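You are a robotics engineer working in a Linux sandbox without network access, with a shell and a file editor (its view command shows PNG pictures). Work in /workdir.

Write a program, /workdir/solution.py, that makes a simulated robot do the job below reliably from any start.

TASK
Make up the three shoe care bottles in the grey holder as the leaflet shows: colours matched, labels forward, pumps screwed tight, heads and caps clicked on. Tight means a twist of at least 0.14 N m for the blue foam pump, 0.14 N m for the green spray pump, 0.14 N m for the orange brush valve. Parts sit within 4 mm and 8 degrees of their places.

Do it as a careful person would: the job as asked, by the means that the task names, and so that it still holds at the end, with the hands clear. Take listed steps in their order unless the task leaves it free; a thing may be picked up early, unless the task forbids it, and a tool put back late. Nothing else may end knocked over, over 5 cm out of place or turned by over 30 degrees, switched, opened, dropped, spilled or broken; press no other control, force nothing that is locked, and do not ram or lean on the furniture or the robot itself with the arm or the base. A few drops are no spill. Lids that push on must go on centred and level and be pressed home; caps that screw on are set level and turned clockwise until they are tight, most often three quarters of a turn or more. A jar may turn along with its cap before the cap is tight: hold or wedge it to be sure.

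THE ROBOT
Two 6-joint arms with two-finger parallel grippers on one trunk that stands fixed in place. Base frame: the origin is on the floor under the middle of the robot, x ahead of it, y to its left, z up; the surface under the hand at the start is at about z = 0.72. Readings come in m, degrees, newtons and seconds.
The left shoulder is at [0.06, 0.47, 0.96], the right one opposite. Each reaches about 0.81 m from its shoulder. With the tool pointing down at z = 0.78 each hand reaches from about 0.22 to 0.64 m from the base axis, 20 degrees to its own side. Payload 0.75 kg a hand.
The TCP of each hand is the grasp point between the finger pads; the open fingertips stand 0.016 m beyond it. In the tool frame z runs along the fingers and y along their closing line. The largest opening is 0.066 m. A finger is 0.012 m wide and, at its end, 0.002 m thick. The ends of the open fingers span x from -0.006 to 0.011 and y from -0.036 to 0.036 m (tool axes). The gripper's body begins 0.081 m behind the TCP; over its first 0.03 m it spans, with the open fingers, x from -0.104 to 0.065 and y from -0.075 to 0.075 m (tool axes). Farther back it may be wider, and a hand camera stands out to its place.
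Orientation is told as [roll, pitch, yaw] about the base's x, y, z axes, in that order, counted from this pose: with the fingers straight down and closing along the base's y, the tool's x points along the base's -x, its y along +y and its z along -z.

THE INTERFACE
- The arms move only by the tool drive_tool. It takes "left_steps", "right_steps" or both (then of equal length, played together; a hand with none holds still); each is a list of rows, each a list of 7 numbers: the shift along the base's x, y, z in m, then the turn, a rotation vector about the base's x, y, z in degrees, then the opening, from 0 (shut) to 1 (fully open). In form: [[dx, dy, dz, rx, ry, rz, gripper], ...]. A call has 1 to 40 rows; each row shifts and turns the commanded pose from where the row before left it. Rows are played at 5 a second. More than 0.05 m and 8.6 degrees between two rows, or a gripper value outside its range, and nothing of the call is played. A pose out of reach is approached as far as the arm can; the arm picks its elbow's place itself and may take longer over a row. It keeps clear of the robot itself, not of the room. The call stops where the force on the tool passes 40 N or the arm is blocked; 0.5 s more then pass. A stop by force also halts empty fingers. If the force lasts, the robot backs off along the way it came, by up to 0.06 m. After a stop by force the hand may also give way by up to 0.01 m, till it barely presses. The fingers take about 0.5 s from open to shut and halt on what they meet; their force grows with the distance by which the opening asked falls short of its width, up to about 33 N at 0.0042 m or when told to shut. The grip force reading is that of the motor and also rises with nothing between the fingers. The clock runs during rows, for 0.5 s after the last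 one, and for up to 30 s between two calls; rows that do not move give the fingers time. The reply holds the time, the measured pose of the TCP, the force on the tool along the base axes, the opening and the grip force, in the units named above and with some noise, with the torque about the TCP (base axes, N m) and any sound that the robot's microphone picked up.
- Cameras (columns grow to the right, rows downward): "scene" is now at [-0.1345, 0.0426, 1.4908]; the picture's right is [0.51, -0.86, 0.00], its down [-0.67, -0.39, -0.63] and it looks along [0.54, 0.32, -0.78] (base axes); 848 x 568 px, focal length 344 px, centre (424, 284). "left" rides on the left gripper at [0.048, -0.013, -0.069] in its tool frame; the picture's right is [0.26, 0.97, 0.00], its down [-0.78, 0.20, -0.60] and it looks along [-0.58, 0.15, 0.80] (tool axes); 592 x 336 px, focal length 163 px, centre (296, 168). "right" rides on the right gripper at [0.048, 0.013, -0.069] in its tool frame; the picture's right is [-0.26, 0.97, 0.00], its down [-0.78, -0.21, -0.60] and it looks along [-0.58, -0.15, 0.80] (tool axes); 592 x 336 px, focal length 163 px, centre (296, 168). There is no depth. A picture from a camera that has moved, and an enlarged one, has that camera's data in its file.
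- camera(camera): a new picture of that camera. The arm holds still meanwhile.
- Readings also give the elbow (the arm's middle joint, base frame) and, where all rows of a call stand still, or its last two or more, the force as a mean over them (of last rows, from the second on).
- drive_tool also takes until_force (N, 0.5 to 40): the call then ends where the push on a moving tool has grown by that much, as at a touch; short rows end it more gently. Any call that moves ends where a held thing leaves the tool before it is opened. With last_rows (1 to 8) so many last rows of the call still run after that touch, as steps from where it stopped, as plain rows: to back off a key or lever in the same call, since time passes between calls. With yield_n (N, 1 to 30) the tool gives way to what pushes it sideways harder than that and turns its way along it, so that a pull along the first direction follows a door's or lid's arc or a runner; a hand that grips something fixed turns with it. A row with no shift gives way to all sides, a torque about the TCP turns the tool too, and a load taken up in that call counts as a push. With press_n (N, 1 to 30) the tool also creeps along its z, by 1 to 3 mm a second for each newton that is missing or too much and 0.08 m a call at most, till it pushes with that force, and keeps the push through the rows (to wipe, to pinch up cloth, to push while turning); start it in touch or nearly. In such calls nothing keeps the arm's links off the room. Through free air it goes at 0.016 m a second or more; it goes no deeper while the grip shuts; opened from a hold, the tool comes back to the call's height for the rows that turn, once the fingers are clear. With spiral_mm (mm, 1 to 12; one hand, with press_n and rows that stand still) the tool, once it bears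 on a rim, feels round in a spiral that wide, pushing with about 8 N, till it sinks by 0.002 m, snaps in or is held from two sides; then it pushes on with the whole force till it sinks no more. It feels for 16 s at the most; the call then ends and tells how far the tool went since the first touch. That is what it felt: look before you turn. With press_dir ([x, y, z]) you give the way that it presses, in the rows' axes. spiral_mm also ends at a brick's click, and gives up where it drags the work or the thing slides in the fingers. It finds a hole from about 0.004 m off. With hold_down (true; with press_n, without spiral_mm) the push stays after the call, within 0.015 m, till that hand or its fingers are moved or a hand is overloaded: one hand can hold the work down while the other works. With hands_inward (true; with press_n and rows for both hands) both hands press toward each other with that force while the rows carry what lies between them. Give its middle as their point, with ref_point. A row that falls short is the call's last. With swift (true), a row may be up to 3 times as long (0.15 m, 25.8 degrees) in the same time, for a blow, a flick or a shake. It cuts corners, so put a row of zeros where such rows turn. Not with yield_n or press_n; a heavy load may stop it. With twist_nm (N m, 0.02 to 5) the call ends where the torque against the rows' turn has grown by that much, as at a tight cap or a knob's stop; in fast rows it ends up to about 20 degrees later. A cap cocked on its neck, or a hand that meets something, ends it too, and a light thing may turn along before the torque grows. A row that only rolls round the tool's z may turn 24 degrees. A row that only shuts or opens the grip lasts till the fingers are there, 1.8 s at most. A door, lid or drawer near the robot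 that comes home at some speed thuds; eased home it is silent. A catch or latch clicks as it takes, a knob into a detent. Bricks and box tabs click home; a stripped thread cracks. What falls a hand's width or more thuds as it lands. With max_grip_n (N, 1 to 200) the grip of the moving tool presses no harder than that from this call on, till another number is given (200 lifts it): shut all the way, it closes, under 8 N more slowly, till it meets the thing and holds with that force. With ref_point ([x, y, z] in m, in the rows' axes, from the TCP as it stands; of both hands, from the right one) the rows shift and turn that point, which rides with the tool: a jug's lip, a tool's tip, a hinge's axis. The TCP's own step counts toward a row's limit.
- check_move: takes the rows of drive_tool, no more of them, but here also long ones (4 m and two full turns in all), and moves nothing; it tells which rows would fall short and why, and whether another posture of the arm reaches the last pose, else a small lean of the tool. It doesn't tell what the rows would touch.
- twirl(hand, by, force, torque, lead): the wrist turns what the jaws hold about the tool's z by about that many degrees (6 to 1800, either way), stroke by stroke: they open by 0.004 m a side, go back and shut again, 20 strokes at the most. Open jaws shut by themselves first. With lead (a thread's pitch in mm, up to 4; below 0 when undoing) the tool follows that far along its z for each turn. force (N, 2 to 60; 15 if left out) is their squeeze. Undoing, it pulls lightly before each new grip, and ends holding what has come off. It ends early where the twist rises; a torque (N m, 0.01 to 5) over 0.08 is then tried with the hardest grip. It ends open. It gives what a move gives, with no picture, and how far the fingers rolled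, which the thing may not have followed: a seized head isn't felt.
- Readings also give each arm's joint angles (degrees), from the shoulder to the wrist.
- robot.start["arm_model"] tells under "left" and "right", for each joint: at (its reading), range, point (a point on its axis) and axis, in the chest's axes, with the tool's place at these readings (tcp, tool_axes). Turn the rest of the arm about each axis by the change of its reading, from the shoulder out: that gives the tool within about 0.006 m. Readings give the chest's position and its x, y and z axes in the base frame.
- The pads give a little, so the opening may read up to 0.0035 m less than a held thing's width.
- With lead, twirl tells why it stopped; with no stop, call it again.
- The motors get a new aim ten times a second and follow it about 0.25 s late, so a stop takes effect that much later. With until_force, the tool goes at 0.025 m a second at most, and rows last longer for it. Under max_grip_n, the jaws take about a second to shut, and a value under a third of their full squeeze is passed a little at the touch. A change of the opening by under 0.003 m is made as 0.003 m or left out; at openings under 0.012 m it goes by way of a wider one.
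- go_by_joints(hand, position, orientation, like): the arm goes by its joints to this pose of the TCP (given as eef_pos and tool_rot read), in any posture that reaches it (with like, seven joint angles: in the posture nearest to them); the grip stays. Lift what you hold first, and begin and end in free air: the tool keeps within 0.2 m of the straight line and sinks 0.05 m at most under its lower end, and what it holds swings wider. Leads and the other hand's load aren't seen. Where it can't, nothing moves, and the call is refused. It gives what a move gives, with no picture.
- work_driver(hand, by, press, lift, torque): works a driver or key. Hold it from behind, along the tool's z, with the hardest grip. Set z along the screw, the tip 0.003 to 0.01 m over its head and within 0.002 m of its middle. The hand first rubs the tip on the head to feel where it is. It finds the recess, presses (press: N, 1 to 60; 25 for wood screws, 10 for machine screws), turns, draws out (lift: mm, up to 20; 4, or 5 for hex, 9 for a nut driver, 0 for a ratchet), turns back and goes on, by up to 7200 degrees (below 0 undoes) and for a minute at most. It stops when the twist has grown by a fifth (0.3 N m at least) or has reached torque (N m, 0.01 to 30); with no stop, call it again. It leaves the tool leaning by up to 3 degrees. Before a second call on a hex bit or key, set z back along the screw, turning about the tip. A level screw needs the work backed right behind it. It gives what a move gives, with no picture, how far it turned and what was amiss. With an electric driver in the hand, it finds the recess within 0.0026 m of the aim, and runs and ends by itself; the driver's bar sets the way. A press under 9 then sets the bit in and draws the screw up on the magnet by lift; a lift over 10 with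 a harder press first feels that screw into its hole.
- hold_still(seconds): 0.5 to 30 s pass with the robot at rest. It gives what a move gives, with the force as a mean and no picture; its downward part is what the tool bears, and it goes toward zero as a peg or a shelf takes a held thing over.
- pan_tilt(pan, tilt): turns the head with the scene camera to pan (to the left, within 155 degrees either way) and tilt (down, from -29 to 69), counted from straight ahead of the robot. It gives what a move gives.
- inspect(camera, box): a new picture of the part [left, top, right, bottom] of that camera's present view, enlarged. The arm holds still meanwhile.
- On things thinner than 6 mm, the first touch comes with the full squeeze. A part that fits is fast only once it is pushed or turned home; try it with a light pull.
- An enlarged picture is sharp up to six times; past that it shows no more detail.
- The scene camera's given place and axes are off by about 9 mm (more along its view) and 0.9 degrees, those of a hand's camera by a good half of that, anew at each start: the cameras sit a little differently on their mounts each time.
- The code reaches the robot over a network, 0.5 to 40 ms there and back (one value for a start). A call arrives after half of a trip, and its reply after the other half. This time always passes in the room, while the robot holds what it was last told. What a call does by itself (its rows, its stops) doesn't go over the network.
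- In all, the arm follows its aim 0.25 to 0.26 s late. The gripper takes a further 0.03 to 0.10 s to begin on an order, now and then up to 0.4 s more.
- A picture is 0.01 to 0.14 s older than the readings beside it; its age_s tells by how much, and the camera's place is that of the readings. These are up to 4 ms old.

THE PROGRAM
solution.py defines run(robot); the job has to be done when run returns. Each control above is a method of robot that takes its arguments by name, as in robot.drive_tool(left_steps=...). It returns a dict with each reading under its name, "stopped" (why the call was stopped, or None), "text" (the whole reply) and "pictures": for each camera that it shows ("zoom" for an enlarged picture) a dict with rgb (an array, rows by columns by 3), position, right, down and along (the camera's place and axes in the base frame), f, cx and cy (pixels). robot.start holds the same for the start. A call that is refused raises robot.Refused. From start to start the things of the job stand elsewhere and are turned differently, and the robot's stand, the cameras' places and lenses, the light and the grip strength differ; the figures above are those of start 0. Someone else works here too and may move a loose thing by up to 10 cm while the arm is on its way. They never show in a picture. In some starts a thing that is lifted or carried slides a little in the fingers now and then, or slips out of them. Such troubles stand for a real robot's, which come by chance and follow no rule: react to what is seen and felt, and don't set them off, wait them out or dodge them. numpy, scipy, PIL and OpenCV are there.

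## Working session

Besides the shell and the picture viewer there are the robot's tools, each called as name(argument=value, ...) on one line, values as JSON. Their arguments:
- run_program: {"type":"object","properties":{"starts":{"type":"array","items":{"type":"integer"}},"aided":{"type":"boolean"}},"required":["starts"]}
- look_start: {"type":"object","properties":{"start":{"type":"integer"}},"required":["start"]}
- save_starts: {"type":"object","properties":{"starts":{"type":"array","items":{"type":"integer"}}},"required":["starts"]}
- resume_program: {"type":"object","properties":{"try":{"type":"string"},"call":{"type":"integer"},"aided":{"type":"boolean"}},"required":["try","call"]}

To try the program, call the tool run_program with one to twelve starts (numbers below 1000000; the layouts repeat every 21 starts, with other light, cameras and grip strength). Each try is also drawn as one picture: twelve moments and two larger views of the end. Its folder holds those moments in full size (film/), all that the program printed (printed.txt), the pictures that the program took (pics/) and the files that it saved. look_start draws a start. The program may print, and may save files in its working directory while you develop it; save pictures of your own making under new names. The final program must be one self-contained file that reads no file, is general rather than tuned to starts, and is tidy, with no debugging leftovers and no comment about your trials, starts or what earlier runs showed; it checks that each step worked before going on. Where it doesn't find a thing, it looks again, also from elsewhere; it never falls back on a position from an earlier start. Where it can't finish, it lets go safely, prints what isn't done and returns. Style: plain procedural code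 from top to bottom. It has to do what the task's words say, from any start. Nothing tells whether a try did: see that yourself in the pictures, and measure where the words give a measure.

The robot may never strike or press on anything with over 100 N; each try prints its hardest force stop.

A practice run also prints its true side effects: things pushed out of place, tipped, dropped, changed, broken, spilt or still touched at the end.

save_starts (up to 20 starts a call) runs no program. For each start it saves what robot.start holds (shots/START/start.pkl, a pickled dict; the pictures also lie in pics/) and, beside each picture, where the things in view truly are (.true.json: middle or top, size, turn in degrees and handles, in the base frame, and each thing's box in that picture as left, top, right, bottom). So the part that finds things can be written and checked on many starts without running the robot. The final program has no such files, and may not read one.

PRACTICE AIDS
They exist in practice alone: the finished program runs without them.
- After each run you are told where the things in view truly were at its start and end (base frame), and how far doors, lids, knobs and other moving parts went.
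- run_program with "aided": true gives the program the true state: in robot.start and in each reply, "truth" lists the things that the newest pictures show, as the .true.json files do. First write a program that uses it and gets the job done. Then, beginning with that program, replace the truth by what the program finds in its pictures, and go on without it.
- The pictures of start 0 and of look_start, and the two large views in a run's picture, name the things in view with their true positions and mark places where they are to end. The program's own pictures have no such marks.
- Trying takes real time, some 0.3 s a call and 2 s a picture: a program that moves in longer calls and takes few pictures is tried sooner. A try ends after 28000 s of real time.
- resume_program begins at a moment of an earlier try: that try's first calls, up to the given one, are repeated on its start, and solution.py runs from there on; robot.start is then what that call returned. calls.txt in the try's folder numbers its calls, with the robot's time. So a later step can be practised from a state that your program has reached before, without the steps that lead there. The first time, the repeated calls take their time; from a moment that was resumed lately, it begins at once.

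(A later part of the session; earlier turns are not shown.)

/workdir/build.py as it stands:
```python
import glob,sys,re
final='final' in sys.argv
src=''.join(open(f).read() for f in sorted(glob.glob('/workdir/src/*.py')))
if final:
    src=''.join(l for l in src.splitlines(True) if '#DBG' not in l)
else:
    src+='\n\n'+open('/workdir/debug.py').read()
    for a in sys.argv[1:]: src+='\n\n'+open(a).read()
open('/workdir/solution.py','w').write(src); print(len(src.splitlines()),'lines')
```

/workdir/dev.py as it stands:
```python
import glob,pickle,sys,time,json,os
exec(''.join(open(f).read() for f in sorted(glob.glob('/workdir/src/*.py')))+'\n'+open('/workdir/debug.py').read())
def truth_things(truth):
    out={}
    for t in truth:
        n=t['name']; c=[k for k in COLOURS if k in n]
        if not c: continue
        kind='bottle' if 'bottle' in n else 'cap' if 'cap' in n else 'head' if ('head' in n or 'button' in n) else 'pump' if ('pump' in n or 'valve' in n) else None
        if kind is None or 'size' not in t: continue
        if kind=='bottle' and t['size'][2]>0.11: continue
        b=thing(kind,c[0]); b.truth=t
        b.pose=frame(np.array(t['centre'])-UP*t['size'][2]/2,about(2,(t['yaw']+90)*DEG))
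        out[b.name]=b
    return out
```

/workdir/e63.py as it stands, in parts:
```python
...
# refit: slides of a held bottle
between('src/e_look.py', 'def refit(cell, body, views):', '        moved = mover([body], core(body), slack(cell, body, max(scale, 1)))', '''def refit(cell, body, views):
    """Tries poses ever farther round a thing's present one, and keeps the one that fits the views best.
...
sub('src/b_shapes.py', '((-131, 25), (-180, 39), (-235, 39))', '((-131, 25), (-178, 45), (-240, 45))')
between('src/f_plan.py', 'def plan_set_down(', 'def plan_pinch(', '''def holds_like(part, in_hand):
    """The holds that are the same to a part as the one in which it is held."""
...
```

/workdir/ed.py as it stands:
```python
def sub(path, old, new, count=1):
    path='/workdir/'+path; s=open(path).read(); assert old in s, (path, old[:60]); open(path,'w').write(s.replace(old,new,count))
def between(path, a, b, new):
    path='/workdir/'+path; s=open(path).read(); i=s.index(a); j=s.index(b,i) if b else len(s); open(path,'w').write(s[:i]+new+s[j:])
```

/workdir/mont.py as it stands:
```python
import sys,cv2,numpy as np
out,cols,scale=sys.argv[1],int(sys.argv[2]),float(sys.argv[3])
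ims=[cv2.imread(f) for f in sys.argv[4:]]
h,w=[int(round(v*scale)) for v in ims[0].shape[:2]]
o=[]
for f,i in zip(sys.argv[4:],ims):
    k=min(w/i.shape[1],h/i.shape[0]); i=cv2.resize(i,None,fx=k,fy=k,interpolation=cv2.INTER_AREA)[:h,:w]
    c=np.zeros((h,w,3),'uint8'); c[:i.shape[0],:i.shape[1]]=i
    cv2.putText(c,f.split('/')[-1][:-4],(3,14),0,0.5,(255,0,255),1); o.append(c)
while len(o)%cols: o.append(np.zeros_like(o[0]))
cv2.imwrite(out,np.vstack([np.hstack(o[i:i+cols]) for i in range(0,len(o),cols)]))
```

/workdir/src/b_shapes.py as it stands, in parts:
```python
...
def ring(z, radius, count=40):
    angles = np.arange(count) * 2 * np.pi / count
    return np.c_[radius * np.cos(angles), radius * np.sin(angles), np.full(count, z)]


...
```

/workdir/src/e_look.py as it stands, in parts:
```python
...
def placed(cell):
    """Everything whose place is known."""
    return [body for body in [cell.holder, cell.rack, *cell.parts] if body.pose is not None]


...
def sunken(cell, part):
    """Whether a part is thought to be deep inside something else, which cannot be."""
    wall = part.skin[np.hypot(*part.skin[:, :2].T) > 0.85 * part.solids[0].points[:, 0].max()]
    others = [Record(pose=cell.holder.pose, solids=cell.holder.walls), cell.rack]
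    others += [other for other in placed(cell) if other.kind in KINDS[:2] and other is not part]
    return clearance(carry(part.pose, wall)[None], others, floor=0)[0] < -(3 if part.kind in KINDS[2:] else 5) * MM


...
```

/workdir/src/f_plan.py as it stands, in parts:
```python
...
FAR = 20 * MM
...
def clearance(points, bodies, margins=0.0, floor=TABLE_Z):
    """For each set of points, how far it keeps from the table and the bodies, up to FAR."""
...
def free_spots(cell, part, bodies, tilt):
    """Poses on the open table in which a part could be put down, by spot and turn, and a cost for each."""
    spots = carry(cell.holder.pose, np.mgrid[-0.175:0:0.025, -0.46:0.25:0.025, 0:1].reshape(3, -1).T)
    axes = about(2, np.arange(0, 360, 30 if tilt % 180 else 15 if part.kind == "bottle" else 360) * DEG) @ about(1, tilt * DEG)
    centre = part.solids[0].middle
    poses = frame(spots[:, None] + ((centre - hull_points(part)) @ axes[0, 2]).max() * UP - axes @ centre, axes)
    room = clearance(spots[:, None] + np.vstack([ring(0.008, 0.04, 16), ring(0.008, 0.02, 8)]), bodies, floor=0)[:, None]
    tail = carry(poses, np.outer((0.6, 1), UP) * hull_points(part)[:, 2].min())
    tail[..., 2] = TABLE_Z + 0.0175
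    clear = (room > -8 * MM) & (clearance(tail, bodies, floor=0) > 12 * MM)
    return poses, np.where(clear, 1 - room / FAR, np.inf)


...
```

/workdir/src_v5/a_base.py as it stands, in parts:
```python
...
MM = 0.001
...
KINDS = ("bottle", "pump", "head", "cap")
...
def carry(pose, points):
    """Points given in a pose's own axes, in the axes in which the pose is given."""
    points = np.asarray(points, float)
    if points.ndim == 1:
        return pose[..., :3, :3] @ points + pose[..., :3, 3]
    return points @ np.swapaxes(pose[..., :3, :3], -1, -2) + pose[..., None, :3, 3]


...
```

```bash
cd /workdir; export OMP_NUM_THREADS=1; ls v/m14/cp*.pkl | tail -5; python3 mont.py v/a.png 1 1 v/m14/fit082.jpg; cat t9.out | tail -22 | cut -c1-330
```

```text
v/m14/cp281.pkl
v/m14/cp320.pkl
v/m14/cp33.pkl
v/m14/cp56.pkl
v/m14/cp68.pkl
PINCH blue head 1.5 2.2
0 15 bP~:l23/20(4.6) bB:l0/0(0.0) gB:l0/0(0.0) oB:l0/0(0.1) bP:l30/60(0.9) gP~:r36/20(6.6) gP:l20/70(1.3) oP:l20/70(2.7) bH~P:l20/20(3.1) bH:l0/0(0.5) gH:l0/0(0.6) oH:l20/20(1.0) bC:l40/40(1.1) gC:l10/10(0.2) oC:l10/10(0.2) 25s max 9
PINCH green head 6.4 None
2 16 bP~:l0/33w4(11.0) bB:l0/0(0.0) gB:l0/0(0.1) oB:l10/10(0.3) bP:l30/60(1.1) gP~:r36/20(8.1) gP:r40/50(1.5) oP:l30/60(1.7) bH:l0/0(0.5) gH~P:r42/39(5.2) gH:r50/50(2.1) oH:l10/10(0.8) bC~:r0/0(2.9) bC:l10/10(0.3) gC:l10/10(0.3) oC:l20/20(0.2) 23s max 8
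PINCH green pump 5.9 None
PINCH orange pump 5.6 None
PINCH blue head 5.0 None
6 17 gP~P:r24/15w4(3.7) oP~P:l34/11w26(4.1) bB:l10/10(0.3) gB:l30/30(1.1) oB~:l10/10(3.3) oB:r30/30(0.7) bP:r36/70(5.3) gP:r40/50(1.1) oP:l40/50(1.3) bH~P:r24/24(4.7) bH:r50/50(2.1) gH~:r0/0(6.3) gH:r40/40(1.5) oH:r20/20(1.0) bC:l30/30(0.7) gC:r50/50(1.5) oC:r30/30(0.4) 31s max 10
PINCH blue pump 5.5 None
PINCH orange head 6.5 None
7 15 bP~P:l8/8w26(4.1) bB:l0/0(0.0) gB:l10/10(0.2) oB:l20/20(0.7) bP:l10/80(1.3) gP:r40/50(1.1) oP~:l48/25w12(9.1) oP:l30/60(1.0) bH:l30/30(1.5) gH:l10/10(1.1) oH~P:r17/10(3.6) oH:r20/20(1.0) bC:l0/0(0.2) gC:r40/40(0.7) oC:l20/20(0.4) 29s max 12
PINCH blue cap 6.7 None
10 17 bB:l30/30(0.4) gB~:l10/10(4.0) gB:l50/50(1.4) oB~:l10/10(4.5) oB:r40/40(1.4) bP~:r33/30w4(12.0) bP:l25/70(1.5) gP:r36/70(4.5) oP:r15/90(3.6) bH~:r50/50(6.6) bH:l20/20(1.1) gH:l30/30(1.5) oH:l50/50(2.0) bC~P:r33/31(3.3) bC:l30/30(0.5) gC:r50/50(1.0) oC:r30/30(0.7) 19s max 4
PINCH green head 2.3 2.4
11 17 gP~:r27/30(8.9) bB:l10/10(0.2) gB:l30/30(1.9) oB~:l10/10(3.4) oB:r30/30(0.5) bP~:r20/20(5.2) bP:r30/60(1.6) gP:r20/70(1.4) oP~:r29/40(4.5) oP:r30/60(1.0) bH:l40/40(2.2) gH~P:r45/39(4.3) gH:r40/40(1.5) oH:l40/40(1.6) bC:l20/20(0.3) gC:l30/30(0.5) oC:r20/20(0.4) 40s max 9
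PINCH blue pump 4.5 None
PINCH green cap 7.0 None
12 17 bP~P:l19/2w26(3.7) bB:l40/40(2.3) gB~:l0/0(3.7) gB:l30/30(0.8) oB~:l20/20(3.8) oB:r30/30(0.5) bP:l30/60(1.0) gP:l30/60(1.1) oP:r25/70(1.7) bH:l10/10(0.9) gH:r40/40(1.6) oH~:r0/0(4.7) oH:r20/20(1.0) bC:l20/20(0.3) gC~P:r52/52(3.7) gC:r40/40(0.7) oC:l40/40(0.7) 35s max 16
PINCH green pump 4.5 None
1 16 gP~P:l38/19w4(13.3) oP~:r19/20(6.2) bB:l20/20(0.2) gB:l40/40(1.1) oB~:l10/10(2.8) oB:r10/10(0.1) bP~:r31/10(5.8) bP:r20/70(1.4) gP:r40/70(1.4) oP:r20/70(1.0) bH:r30/30(1.4) gH:r20/20(1.0) oH:r40/40(1.5) bC:l30/30(0.6) gC:r20/20(1.0) oC:r10/10(0.2) 39s max 17
```

View /workdir/v/a.png

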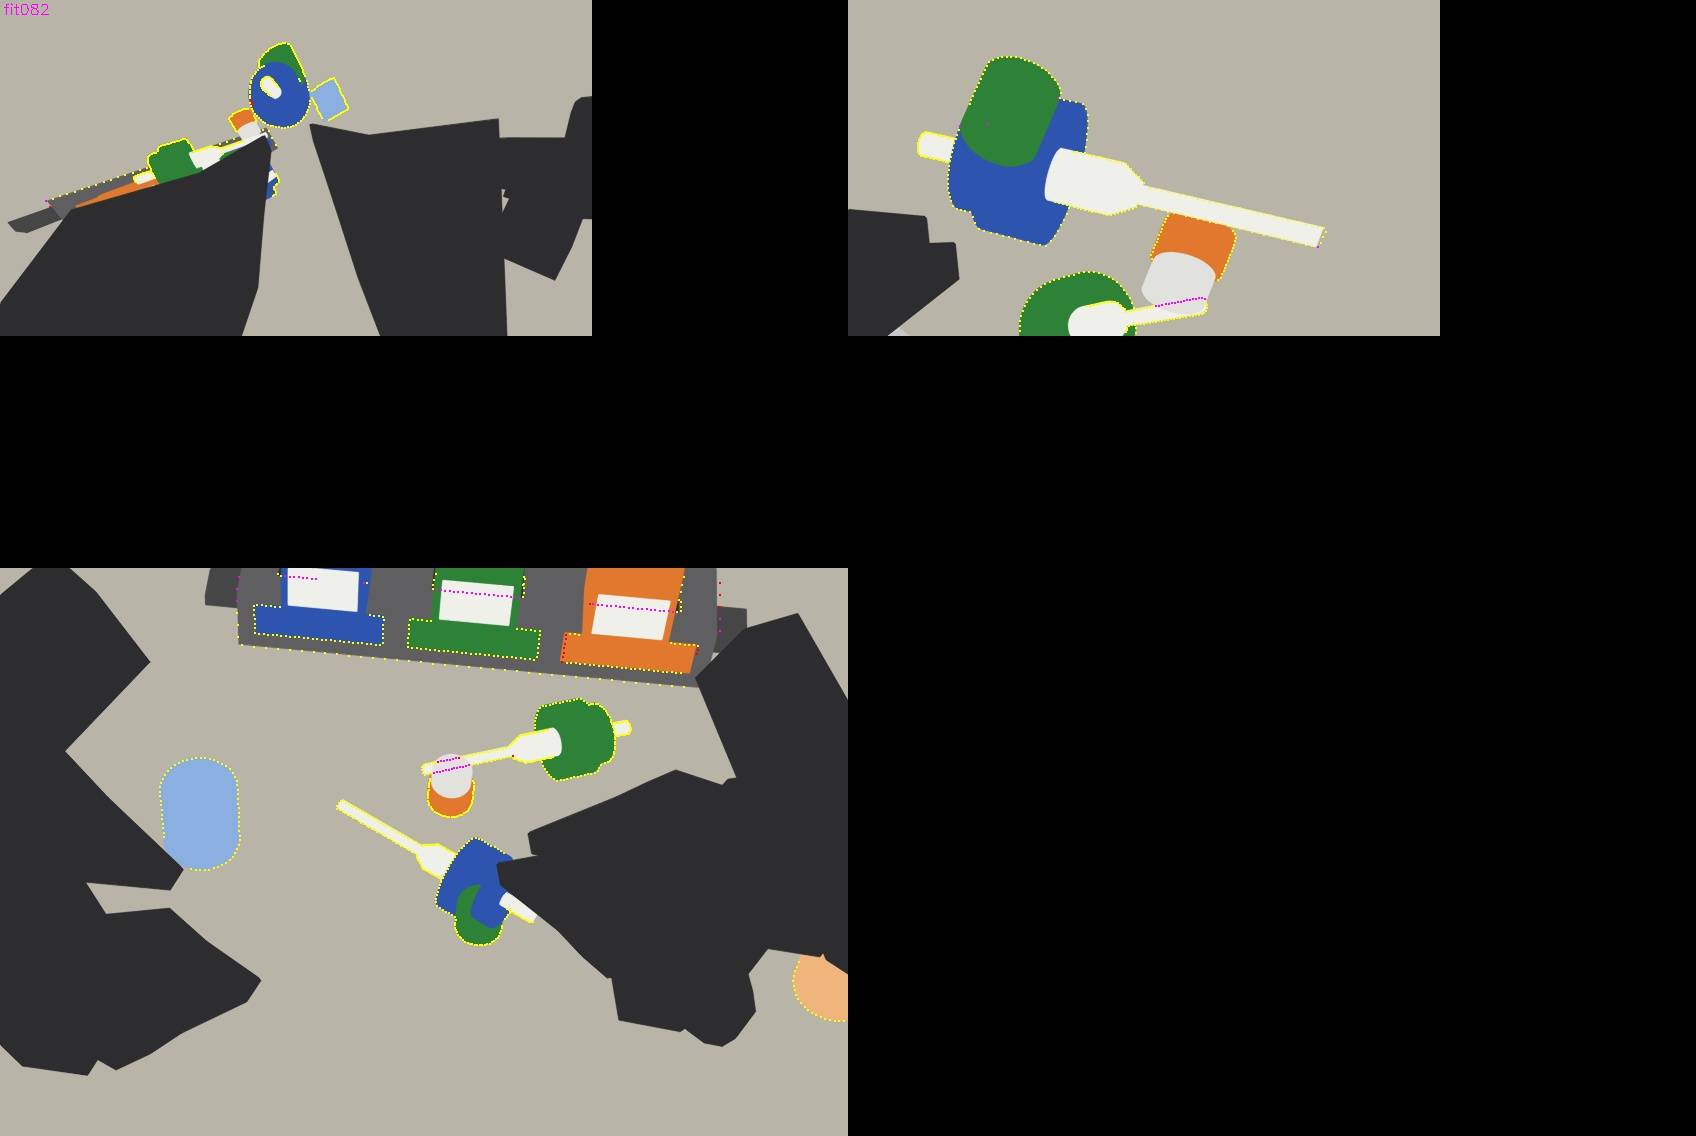

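```bash
cd /workdir; export OMP_NUM_THREADS=1; pkill -f t9.py; python3 - <<'EOF'
from ed import *
sub('src/f_plan.py', '''    room = clearance(spots[:, None] + np.vstack([ring(0.008, 0.04, 16), ring(0.008, 0.02, 8)]), bodies, floor=0)[:, None]
''','''    inner, outer = (clearance(spots[:, None] + np.vstack([ring(0.003, radius, 16), ring(0.008, radius / 2, 8)]), bodies, floor=0)[:, None]
                    for radius in (0.027, 0.04))
''')
sub('src/f_plan.py', '''    clear = (room > -8 * MM) & (clearance(tail, bodies, floor=0) > 12 * MM)
    return poses, np.where(clear, 1 - room / FAR, np.inf)''','''    clear = (inner > 4 * MM) & (clearance(tail, bodies, floor=0) > 12 * MM)
    return poses, np.where(clear, 1 - outer / FAR, np.inf)''')
sub('src/e_look.py', '''    others += [other for other in placed(cell) if other.kind in KINDS[:2] and other is not part]
''','''    others += [other for other in cell.parts if other.kind in KINDS[:2] and other.fitted and other is not part]
''')
sub('src/e_look.py', 'Whether a part is thought to be deep inside something else, which cannot be.', 'Whether a part is thought to be deep inside something that is in its place, which cannot be.')
EOF
(python3 t9.py 3 4 5 8 9 13 14 15 16 17 18 19 0 2 6 7 10 11 12 1 > t9.out 2>&1 &) ; timeout 570 python3 mock.py - 14 big; grep -n "MOCK\|TROUBLE\|PLAN" v/m14/log.txt | cut -c1-200 | head -70; cat t9.out | cut -c1-330
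```

```text
Setback: the blue bottle did not come up with the hand.
Setback: there is less room round the green bottle than it seemed.
Setback: the green bottle did not come up with the hand.
Setback: the blue pump cannot be set there as it is held.
All three bottles are made up.
lay 14 cpu 214 robot 1522 hits {} on ['bB', 'gB', 'oB', 'bP', 'gP', 'oP', 'bH', 'gH', 'oH', 'bC', 'gC', 'oC']
74:PLAN blue bottle left cost 0.4 final  w 42.0 lean 20 20 t 49.20000000000015
92:MOCK big blue bottle
104:TROUBLE the blue bottle did not come up with the hand 
109:PLAN green bottle left cost 3.9 final  w 42.0 lean 50 50 t 76.70000000000046
120:TROUBLE there is less room round the green bottle than it seemed 
125:PLAN orange bottle left cost 4.2 relay  w 42.0 lean 10 10 t 97.70000000000067
142:MOCK big orange bottle
171:PLAN orange bottle right cost 0.9 final  w 42.0 lean 40 40 t 145.70000000000005
230:PLAN blue bottle left cost 0.7 final  w 42.0 lean 49 50 t 205.19999999999717
290:PLAN green bottle left cost 3.9 relay  w 42.0 lean 10 10 t 266.8999999999942
305:MOCK big green bottle
317:TROUBLE the green bottle did not come up with the hand 
324:PLAN green bottle left cost 4.0 relay  w 42.0 lean 10 10 t 297.49999999999307
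371:PLAN green bottle left cost 1.2 final  w 42.0 lean 50 50 t 350.7999999999911
430:PLAN orange pump right cost 3.7 relay  w 35.2 lean 10 10 t 409.59999999998877
447:MOCK big orange pump
481:PLAN blue pump right cost 13.9 relay  w 4.4 lean 48 40 t 467.89999999998656
500:MOCK big blue pump
512:TROUBLE the blue pump cannot be set there as it is held 
542:PLAN green pump right cost 2.9 final  w 35.2 lean 22 80 t 533.5999999999889
561:MOCK big green pump
714:PLAN orange pump right cost 1.0 final  w 35.2 lean 40 50 t 739.3000000000277
884:PLAN blue pump left cost 1.6 final  w 35.2 lean 25 70 t 935.9000000000642
1023:PLAN blue head right cost 4.5 relay  w 20.6 lean 0 0 t 1114.3000000000982
1070:PLAN blue head left cost 1.3 final  w 20.6 lean 20 20 t 1173.5000000001075
1125:PLAN green head left cost 1.5 final  w 20.6 lean 30 30 t 1226.7000000001153
1188:PLAN orange head right cost 1.5 final  w 20.6 lean 30 30 t 1282.8000000001234
1251:PLAN blue cap left cost 0.4 final  w 34.4 lean 30 30 t 1341.800000000132
1317:PLAN green cap right cost 1.0 final  w 34.4 lean 50 50 t 1400.2000000001406
1383:PLAN orange cap right cost 0.5 final  w 34.4 lean 30 30 t 1460.6000000001493
3 14 oP~:r10/18w4(14.0) bB:l20/20(0.4) gB:l50/50(2.7) oB~:l0/0(3.1) oB:r30/30(0.5) bP:r10/80(3.2) gP:r25/70(1.5) oP:r33/60(1.3) bH:l20/20(1.1) gH:r30/30(1.2) oH:r30/30(1.4) bC:l20/20(0.4) gC:r30/30(0.5) oC:r20/20(0.3) 40s max 21
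PINCH blue pump 4.3 None
4 16 oP~:r18/18w4(11.4) bB:l20/20(0.2) gB:l30/30(1.9) oB~:l10/10(3.7) oB:r30/30(0.6) bP~P:r22/12w12(4.6) bP:r40/50(1.6) gP:r16/70(1.6) oP:r40/50(1.1) bH~:r0/0(4.7) bH:l30/30(1.6) gH:l30/30(1.3) oH:l40/40(1.6) bC:l20/20(0.3) gC:r40/40(0.7) oC:r30/30(0.4) 30s max 11
5 16 bP~:l33/30(6.1) bB:l10/10(0.1) gB:l20/20(0.4) oB:l40/40(1.2) bP:l30/60(1.0) gP:l30/60(1.0) gC~:l20/20(3.2) oP~:r37/20w12(8.1) oP:r40/50(1.0) bH:l10/10(0.7) gH:l20/20(1.0) oH:l30/30(1.3) bC:l10/10(0.2) gC:l20/20(0.3) oC~:r10/10(5.7) oC:r30/30(0.5) 35s max 17
PINCH orange pump 5.7 None
8 15 oP~P:l4/13w26(4.0) bB:l0/0(0.0) gB:l0/0(0.1) oB:l10/10(0.3) bP:l10/80(2.1) oC~:l30/30(3.1) gP:l50/40(4.3) oP:l30/60(1.0) bH:l0/0(0.5) gH:l30/30(1.2) oH~:r0/0(6.1) oH:l10/10(0.8) bC:l10/10(0.2) gC:r50/50(1.2) oC:l20/20(0.2) 28s max 11
9 14 bB:l20/20(0.2) gB:l30/30(1.2) oB:r50/50(1.4) bP:r27/60(2.9) gP~:r18/10w12(8.7) gP:r40/50(1.0) oP:r30/60(3.4) bH~:r10/10(4.3) bH:l10/10(0.8) gH:r20/20(1.3) oH:l40/40(1.6) bC:l20/20(0.3) gC:r20/20(0.3) oC:r10/10(0.2) 18s max 8
PINCH green head 6.9 None
13 14 bB:l20/20(0.3) gB:l40/40(1.0) oB:r30/30(0.5) bP~:l28/20w12(7.3) bP:l30/60(1.0) gP:r20/70(1.0) oP:r25/70(2.0) bH:r30/30(1.3) gH~P:r47/46(3.8) gH:r20/20(1.0) oH:l40/40(1.6) bC:l20/20(0.3) gC:r20/20(0.4) oC:r30/30(0.6) 14s max 6
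14 17 bB:l30/30(0.4) gB~:l10/10(4.0) gB:l50/50(1.4) oB~:l10/10(4.4) oB:r40/40(1.2) oP~:r14/10(3.7) bP~:r48/40w4(14.1) bP:l30/60(1.2) gP:r30/70(4.3) oP:r40/50(1.1) bH~:r0/0(4.6) bH:l30/30(1.4) gH:l30/30(1.5) oH:r30/30(1.6) bC:l30/30(0.4) gC:r50/50(1.0) oC:r30/30(0.5) 32s max 10
```

```bash
cd /workdir; export OMP_NUM_THREADS=1; python3 - <<'EOF'
from ed import *
between('src/f_plan.py', '    inner, outer = (clearance(', '    tail = carry(poses', '''    disc = np.vstack([ring(z, share, 16) for z in (0.004, 0.017) for share in (1, 0.5)])
    inner, outer = (clearance(spots[:, None] + disc * (radius, radius, 1), bodies, floor=0)[:, None] for radius in (0.027, 0.04))
''')
EOF
sed -n '/^def free_spots/,/^def plan_relay/p' src/f_plan.py; sleep 200; cat t9.out | cut -c1-330 | tail -n +11; pkill -f t9.py; (python3 t9.py 0 1 2 3 4 5 6 7 8 9 > t9.out 2>&1 &); python3 t9.py 10 11 12 13 14 15 16 17 18 19 > t9b.out 2>&1; cat t9.out t9b.out | grep -v PINCH | cut -c1-20,200-400
```

```text
def free_spots(cell, part, bodies, tilt):
    """Poses on the open table in which a part could be put down, by spot and turn, and a cost for each."""
    spots = carry(cell.holder.pose, np.mgrid[-0.175:0:0.025, -0.46:0.25:0.025, 0:1].reshape(3, -1).T)
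    axes = about(2, np.arange(0, 360, 30 if tilt % 180 else 15 if part.kind == "bottle" else 360) * DEG) @ about(1, tilt * DEG)
    centre = part.solids[0].middle
    poses = frame(spots[:, None] + ((centre - hull_points(part)) @ axes[0, 2]).max() * UP - axes @ centre, axes)
    disc = np.vstack([ring(z, share, 16) for z in (0.004, 0.017) for share in (1, 0.5)])
    inner, outer = (clearance(spots[:, None] + disc * (radius, radius, 1), bodies, floor=0)[:, None] for radius in (0.027, 0.04))
    tail = carry(poses, np.outer((0.6, 1), UP) * hull_points(part)[:, 2].min())
    tail[..., 2] = TABLE_Z + 0.0175
    clear = (inner > 4 * MM) & (clearance(tail, bodies, floor=0) > 12 * MM)
    return poses, np.where(clear, 1 - outer / FAR, np.inf)


def plan_relay(cell, part, grips, start, end, bodies, best):
15 15 bP~:r31/10(4.2) bB:l0/0(0.1) gB:l10/10(0.1) oB:l20/20(0.6) bP:l30/60(1.1) gP:l20/70(1.1) oP~:r25/20(4.4) oP:r40/50(1.0) bH~:r0/0(4.6) bH:l0/0(0.6) gH:l10/10(0.8) oH:l20/20(1.0) bC:l10/10(0.2) gC:l20/20(0.5) oC:l20/20(0.3) 22s max 8
PINCH orange pump 5.3 None
16 15 bP~:l34/30w4(11.5) bB:l10/10(0.1) gB:l10/10(0.2) oB:l20/20(0.7) bP:l10/80(1.3) gP:l33/60(1.8) oP~P:r51/16w6(3.6) oP:r40/50(1.0) bH~:r0/0(3.9) bH:l0/0(0.7) gH:l10/10(0.7) oH:r20/20(1.1) bC:l0/0(0.3) gC:r40/40(0.7) oC:l20/20(0.3) 26s max 13
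PINCH green pump 5.6 None
17 15 bB:l0/0(0.1) gB:l0/0(0.0) oB:l0/0(0.1) bP:l16/80(1.6) gP~P:r11/5w26(4.6) gP:l20/70(1.4) oP~:l15/0(5.9) oP:l30/60(1.0) bH:l0/0(0.6) gH:l0/0(0.6) oH~:r30/30(6.7) oH:l0/0(0.7) bC:l10/10(0.3) gC:l10/10(0.2) oC:l20/20(0.5) 27s max 14
PINCH green pump 5.0 None
18 15 gP~P:r40/41(4.2) bB:l0/0(0.0) gB:l10/10(0.1) oB:l30/30(0.7) bP~:r10/10(4.4) bP:l20/70(1.1) gP:r20/70(1.1) oP~:l44/30(8.7) oP:l30/60(1.0) bH:l0/0(0.5) gH:l20/20(1.3) oH:l30/30(1.3) bC:l10/10(0.3) gC:r40/40(3.1) oC:l20/20(0.3) 35s max 10
19 13 bB:l20/20(0.5) gB:r40/40(0.8) oB:r20/20(0.3) bP:r20/70(1.2) gP:r10/80(1.5) oP~:r33/30(6.7) oP:r10/80(1.5) bH:l20/20(1.3) gH:l30/30(1.5) oH:l50/50(2.2) bC:r40/40(2.0) gC:r30/30(0.4) oC:r20/20(0.3) 12s max 7
PINCH blue head 1.5 2.2
0 15 bP~:l23/20(4.6) bB:l0/0(0.0) gB:l0/0(0.0) oB:l0/0(0.1) bP:l30/60(0.9) gP~:r36/20(6.6) gP:l20/70(1.3) oP:l20/70(2.7) bH~P:l20/20(3.1) bH:l0/0(0.5) gH:l0/0(0.6) oH:l20/20(1.0) bC:l40/40(1.1) gC:l10/10(0.2) oC:l10/10(0.2) 23s max 7
PINCH green head 6.4 None
2 16 bP~:l0/33w4(11.0) bB:l0/0(0.0) gB:l0/0(0.1) oB:l10/10(0.3) bP:l30/60(1.1) gP~:r36/20(8.1) gP:r40/50(1.5) oP:l30/60(1.7) bH:l0/0(0.5) gH~P:r42/39(5.2) gH:r50/50(2.1) oH:l10/10(0.8) bC~:r0/0(2.9) bC:l10/10(0.3) gC:l10/10(0.3) oC:l20/20(0.2) 19s max 7
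PINCH green pump 5.9 None
PINCH orange pump 5.6 None
PINCH blue head 5.0 None
6 17 gP~P:r24/15w4(3.7) oP~P:l34/11w26(4.1) bB:l10/10(0.3) gB:l30/30(1.1) oB~:l10/10(3.3) oB:r30/30(0.7) bP:r36/70(5.3) gP:r40/50(1.1) oP:l40/50(1.3) bH~P:r24/24(4.7) bH:r50/50(2.1) gH~:r0/0(6.3) gH:r40/40(1.5) oH:r20/20(1.0) bC:l30/30(0.7) gC:r50/50(1.5) oC:r30/30(0.4) 30s max 9
0 15 bP~:l23/20(4.6)0/10(0.2) oC:l10/10(0.2) 23s max 8
1 16 gP~P:l38/19w4(1/40(1.5) bC:l30/30(0.6) gC:r20/20(1.0) oC:r10/10(0.2) 41s max 17
2 16 bP~:l0/33w4(11.bC:l10/10(0.3) gC:l10/10(0.3) oC:l20/20(0.2) 20s max 7
3 14 oP~:r10/18w4(14.5) oC:r20/20(0.3) 31s max 18
4 16 oP~:r18/18w4(110/40(1.6) bC:l20/20(0.3) gC:r40/40(0.7) oC:r30/30(0.4) 25s max 10
5 16 bP~:l33/30(6.1)0(0.2) gC:l20/20(0.3) oC~:r10/10(5.7) oC:r30/30(0.5) 32s max 15
6 17 gP~P:r24/15w4(30/40(1.5) oH:r20/20(1.0) bC:l30/30(0.7) gC:r50/50(1.5) oC:r30/30(0.4) 27s max 8
7 15 bP~P:l8/8w26(4.(0.2) gC:r40/40(0.7) oC:l20/20(0.4) 25s max 11
10 17 bB:l30/30(0.4)/50(2.0) bC~P:r33/31(3.3) bC:l30/30(0.5) gC:r50/50(1.0) oC:r30/30(0.7) 25s max 11
11 17 gP~:r27/30(8.940(1.5) oH:l40/40(1.6) bC:l20/20(0.3) gC:l30/30(0.5) oC:r20/20(0.4) 36s max 9
12 17 bP~P:l19/2w26(1.0) bC:l20/20(0.3) gC~P:r52/52(3.7) gC:r40/40(0.7) oC:l40/40(0.7) 26s max 10
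13 14 bB:l20/20(0.3)20(0.4) oC:r30/30(0.6) 14s max 6
14 17 bB:l30/30(0.4)30(1.5) oH:r30/30(1.6) bC:l30/30(0.4) gC:r50/50(1.0) oC:r30/30(0.5) 32s max 10
15 15 bP~:r31/10(4.2C:l20/20(0.5) oC:l20/20(0.3) 21s max 7
16 15 bP~:l34/30w4(10.3) gC:r40/40(0.7) oC:l20/20(0.3) 24s max 12
17 15 bB:l0/0(0.1) g0/10(0.2) oC:l20/20(0.5) 25s max 13
18 15 gP~P:r40/41(4.) gC:r40/40(3.1) oC:l20/20(0.3) 30s max 9
19 13 bB:l20/20(0.5)3) 10s max 6
```

```bash
cd /workdir; sleep 30; grep -c TROUBLE t9.out t9b.out; tail -3 t9.out | cut -c1-120; pkill -f t9.py; rm -rf src_v6; cp -r src src_v6; python3 build.py; python3 -c "import ast;ast.parse(open('solution.py').read())"; wc -l solution.py; df -h /workdir | tail -1
```

```text
t9.out:0
t9b.out:0
PINCH orange pump 5.7 None
8 15 oP~P:l4/13w26(4.0) bB:l0/0(0.0) gB:l0/0(0.1) oB:l10/10(0.3) bP:l10/80(2.1) oC~:l30/30(3.1) gP:l50/40(4.3) oP:l30/60
9 14 bB:l20/20(0.2) gB:l30/30(1.2) oB:r50/50(1.4) bP:r27/60(2.9) gP~:r18/10w12(8.7) gP:r40/50(1.0) oP:r30/60(3.4) bH~:r1
2542 lines
2542 solution.py
/dev/vda        252G   21G   61G  25% /
```

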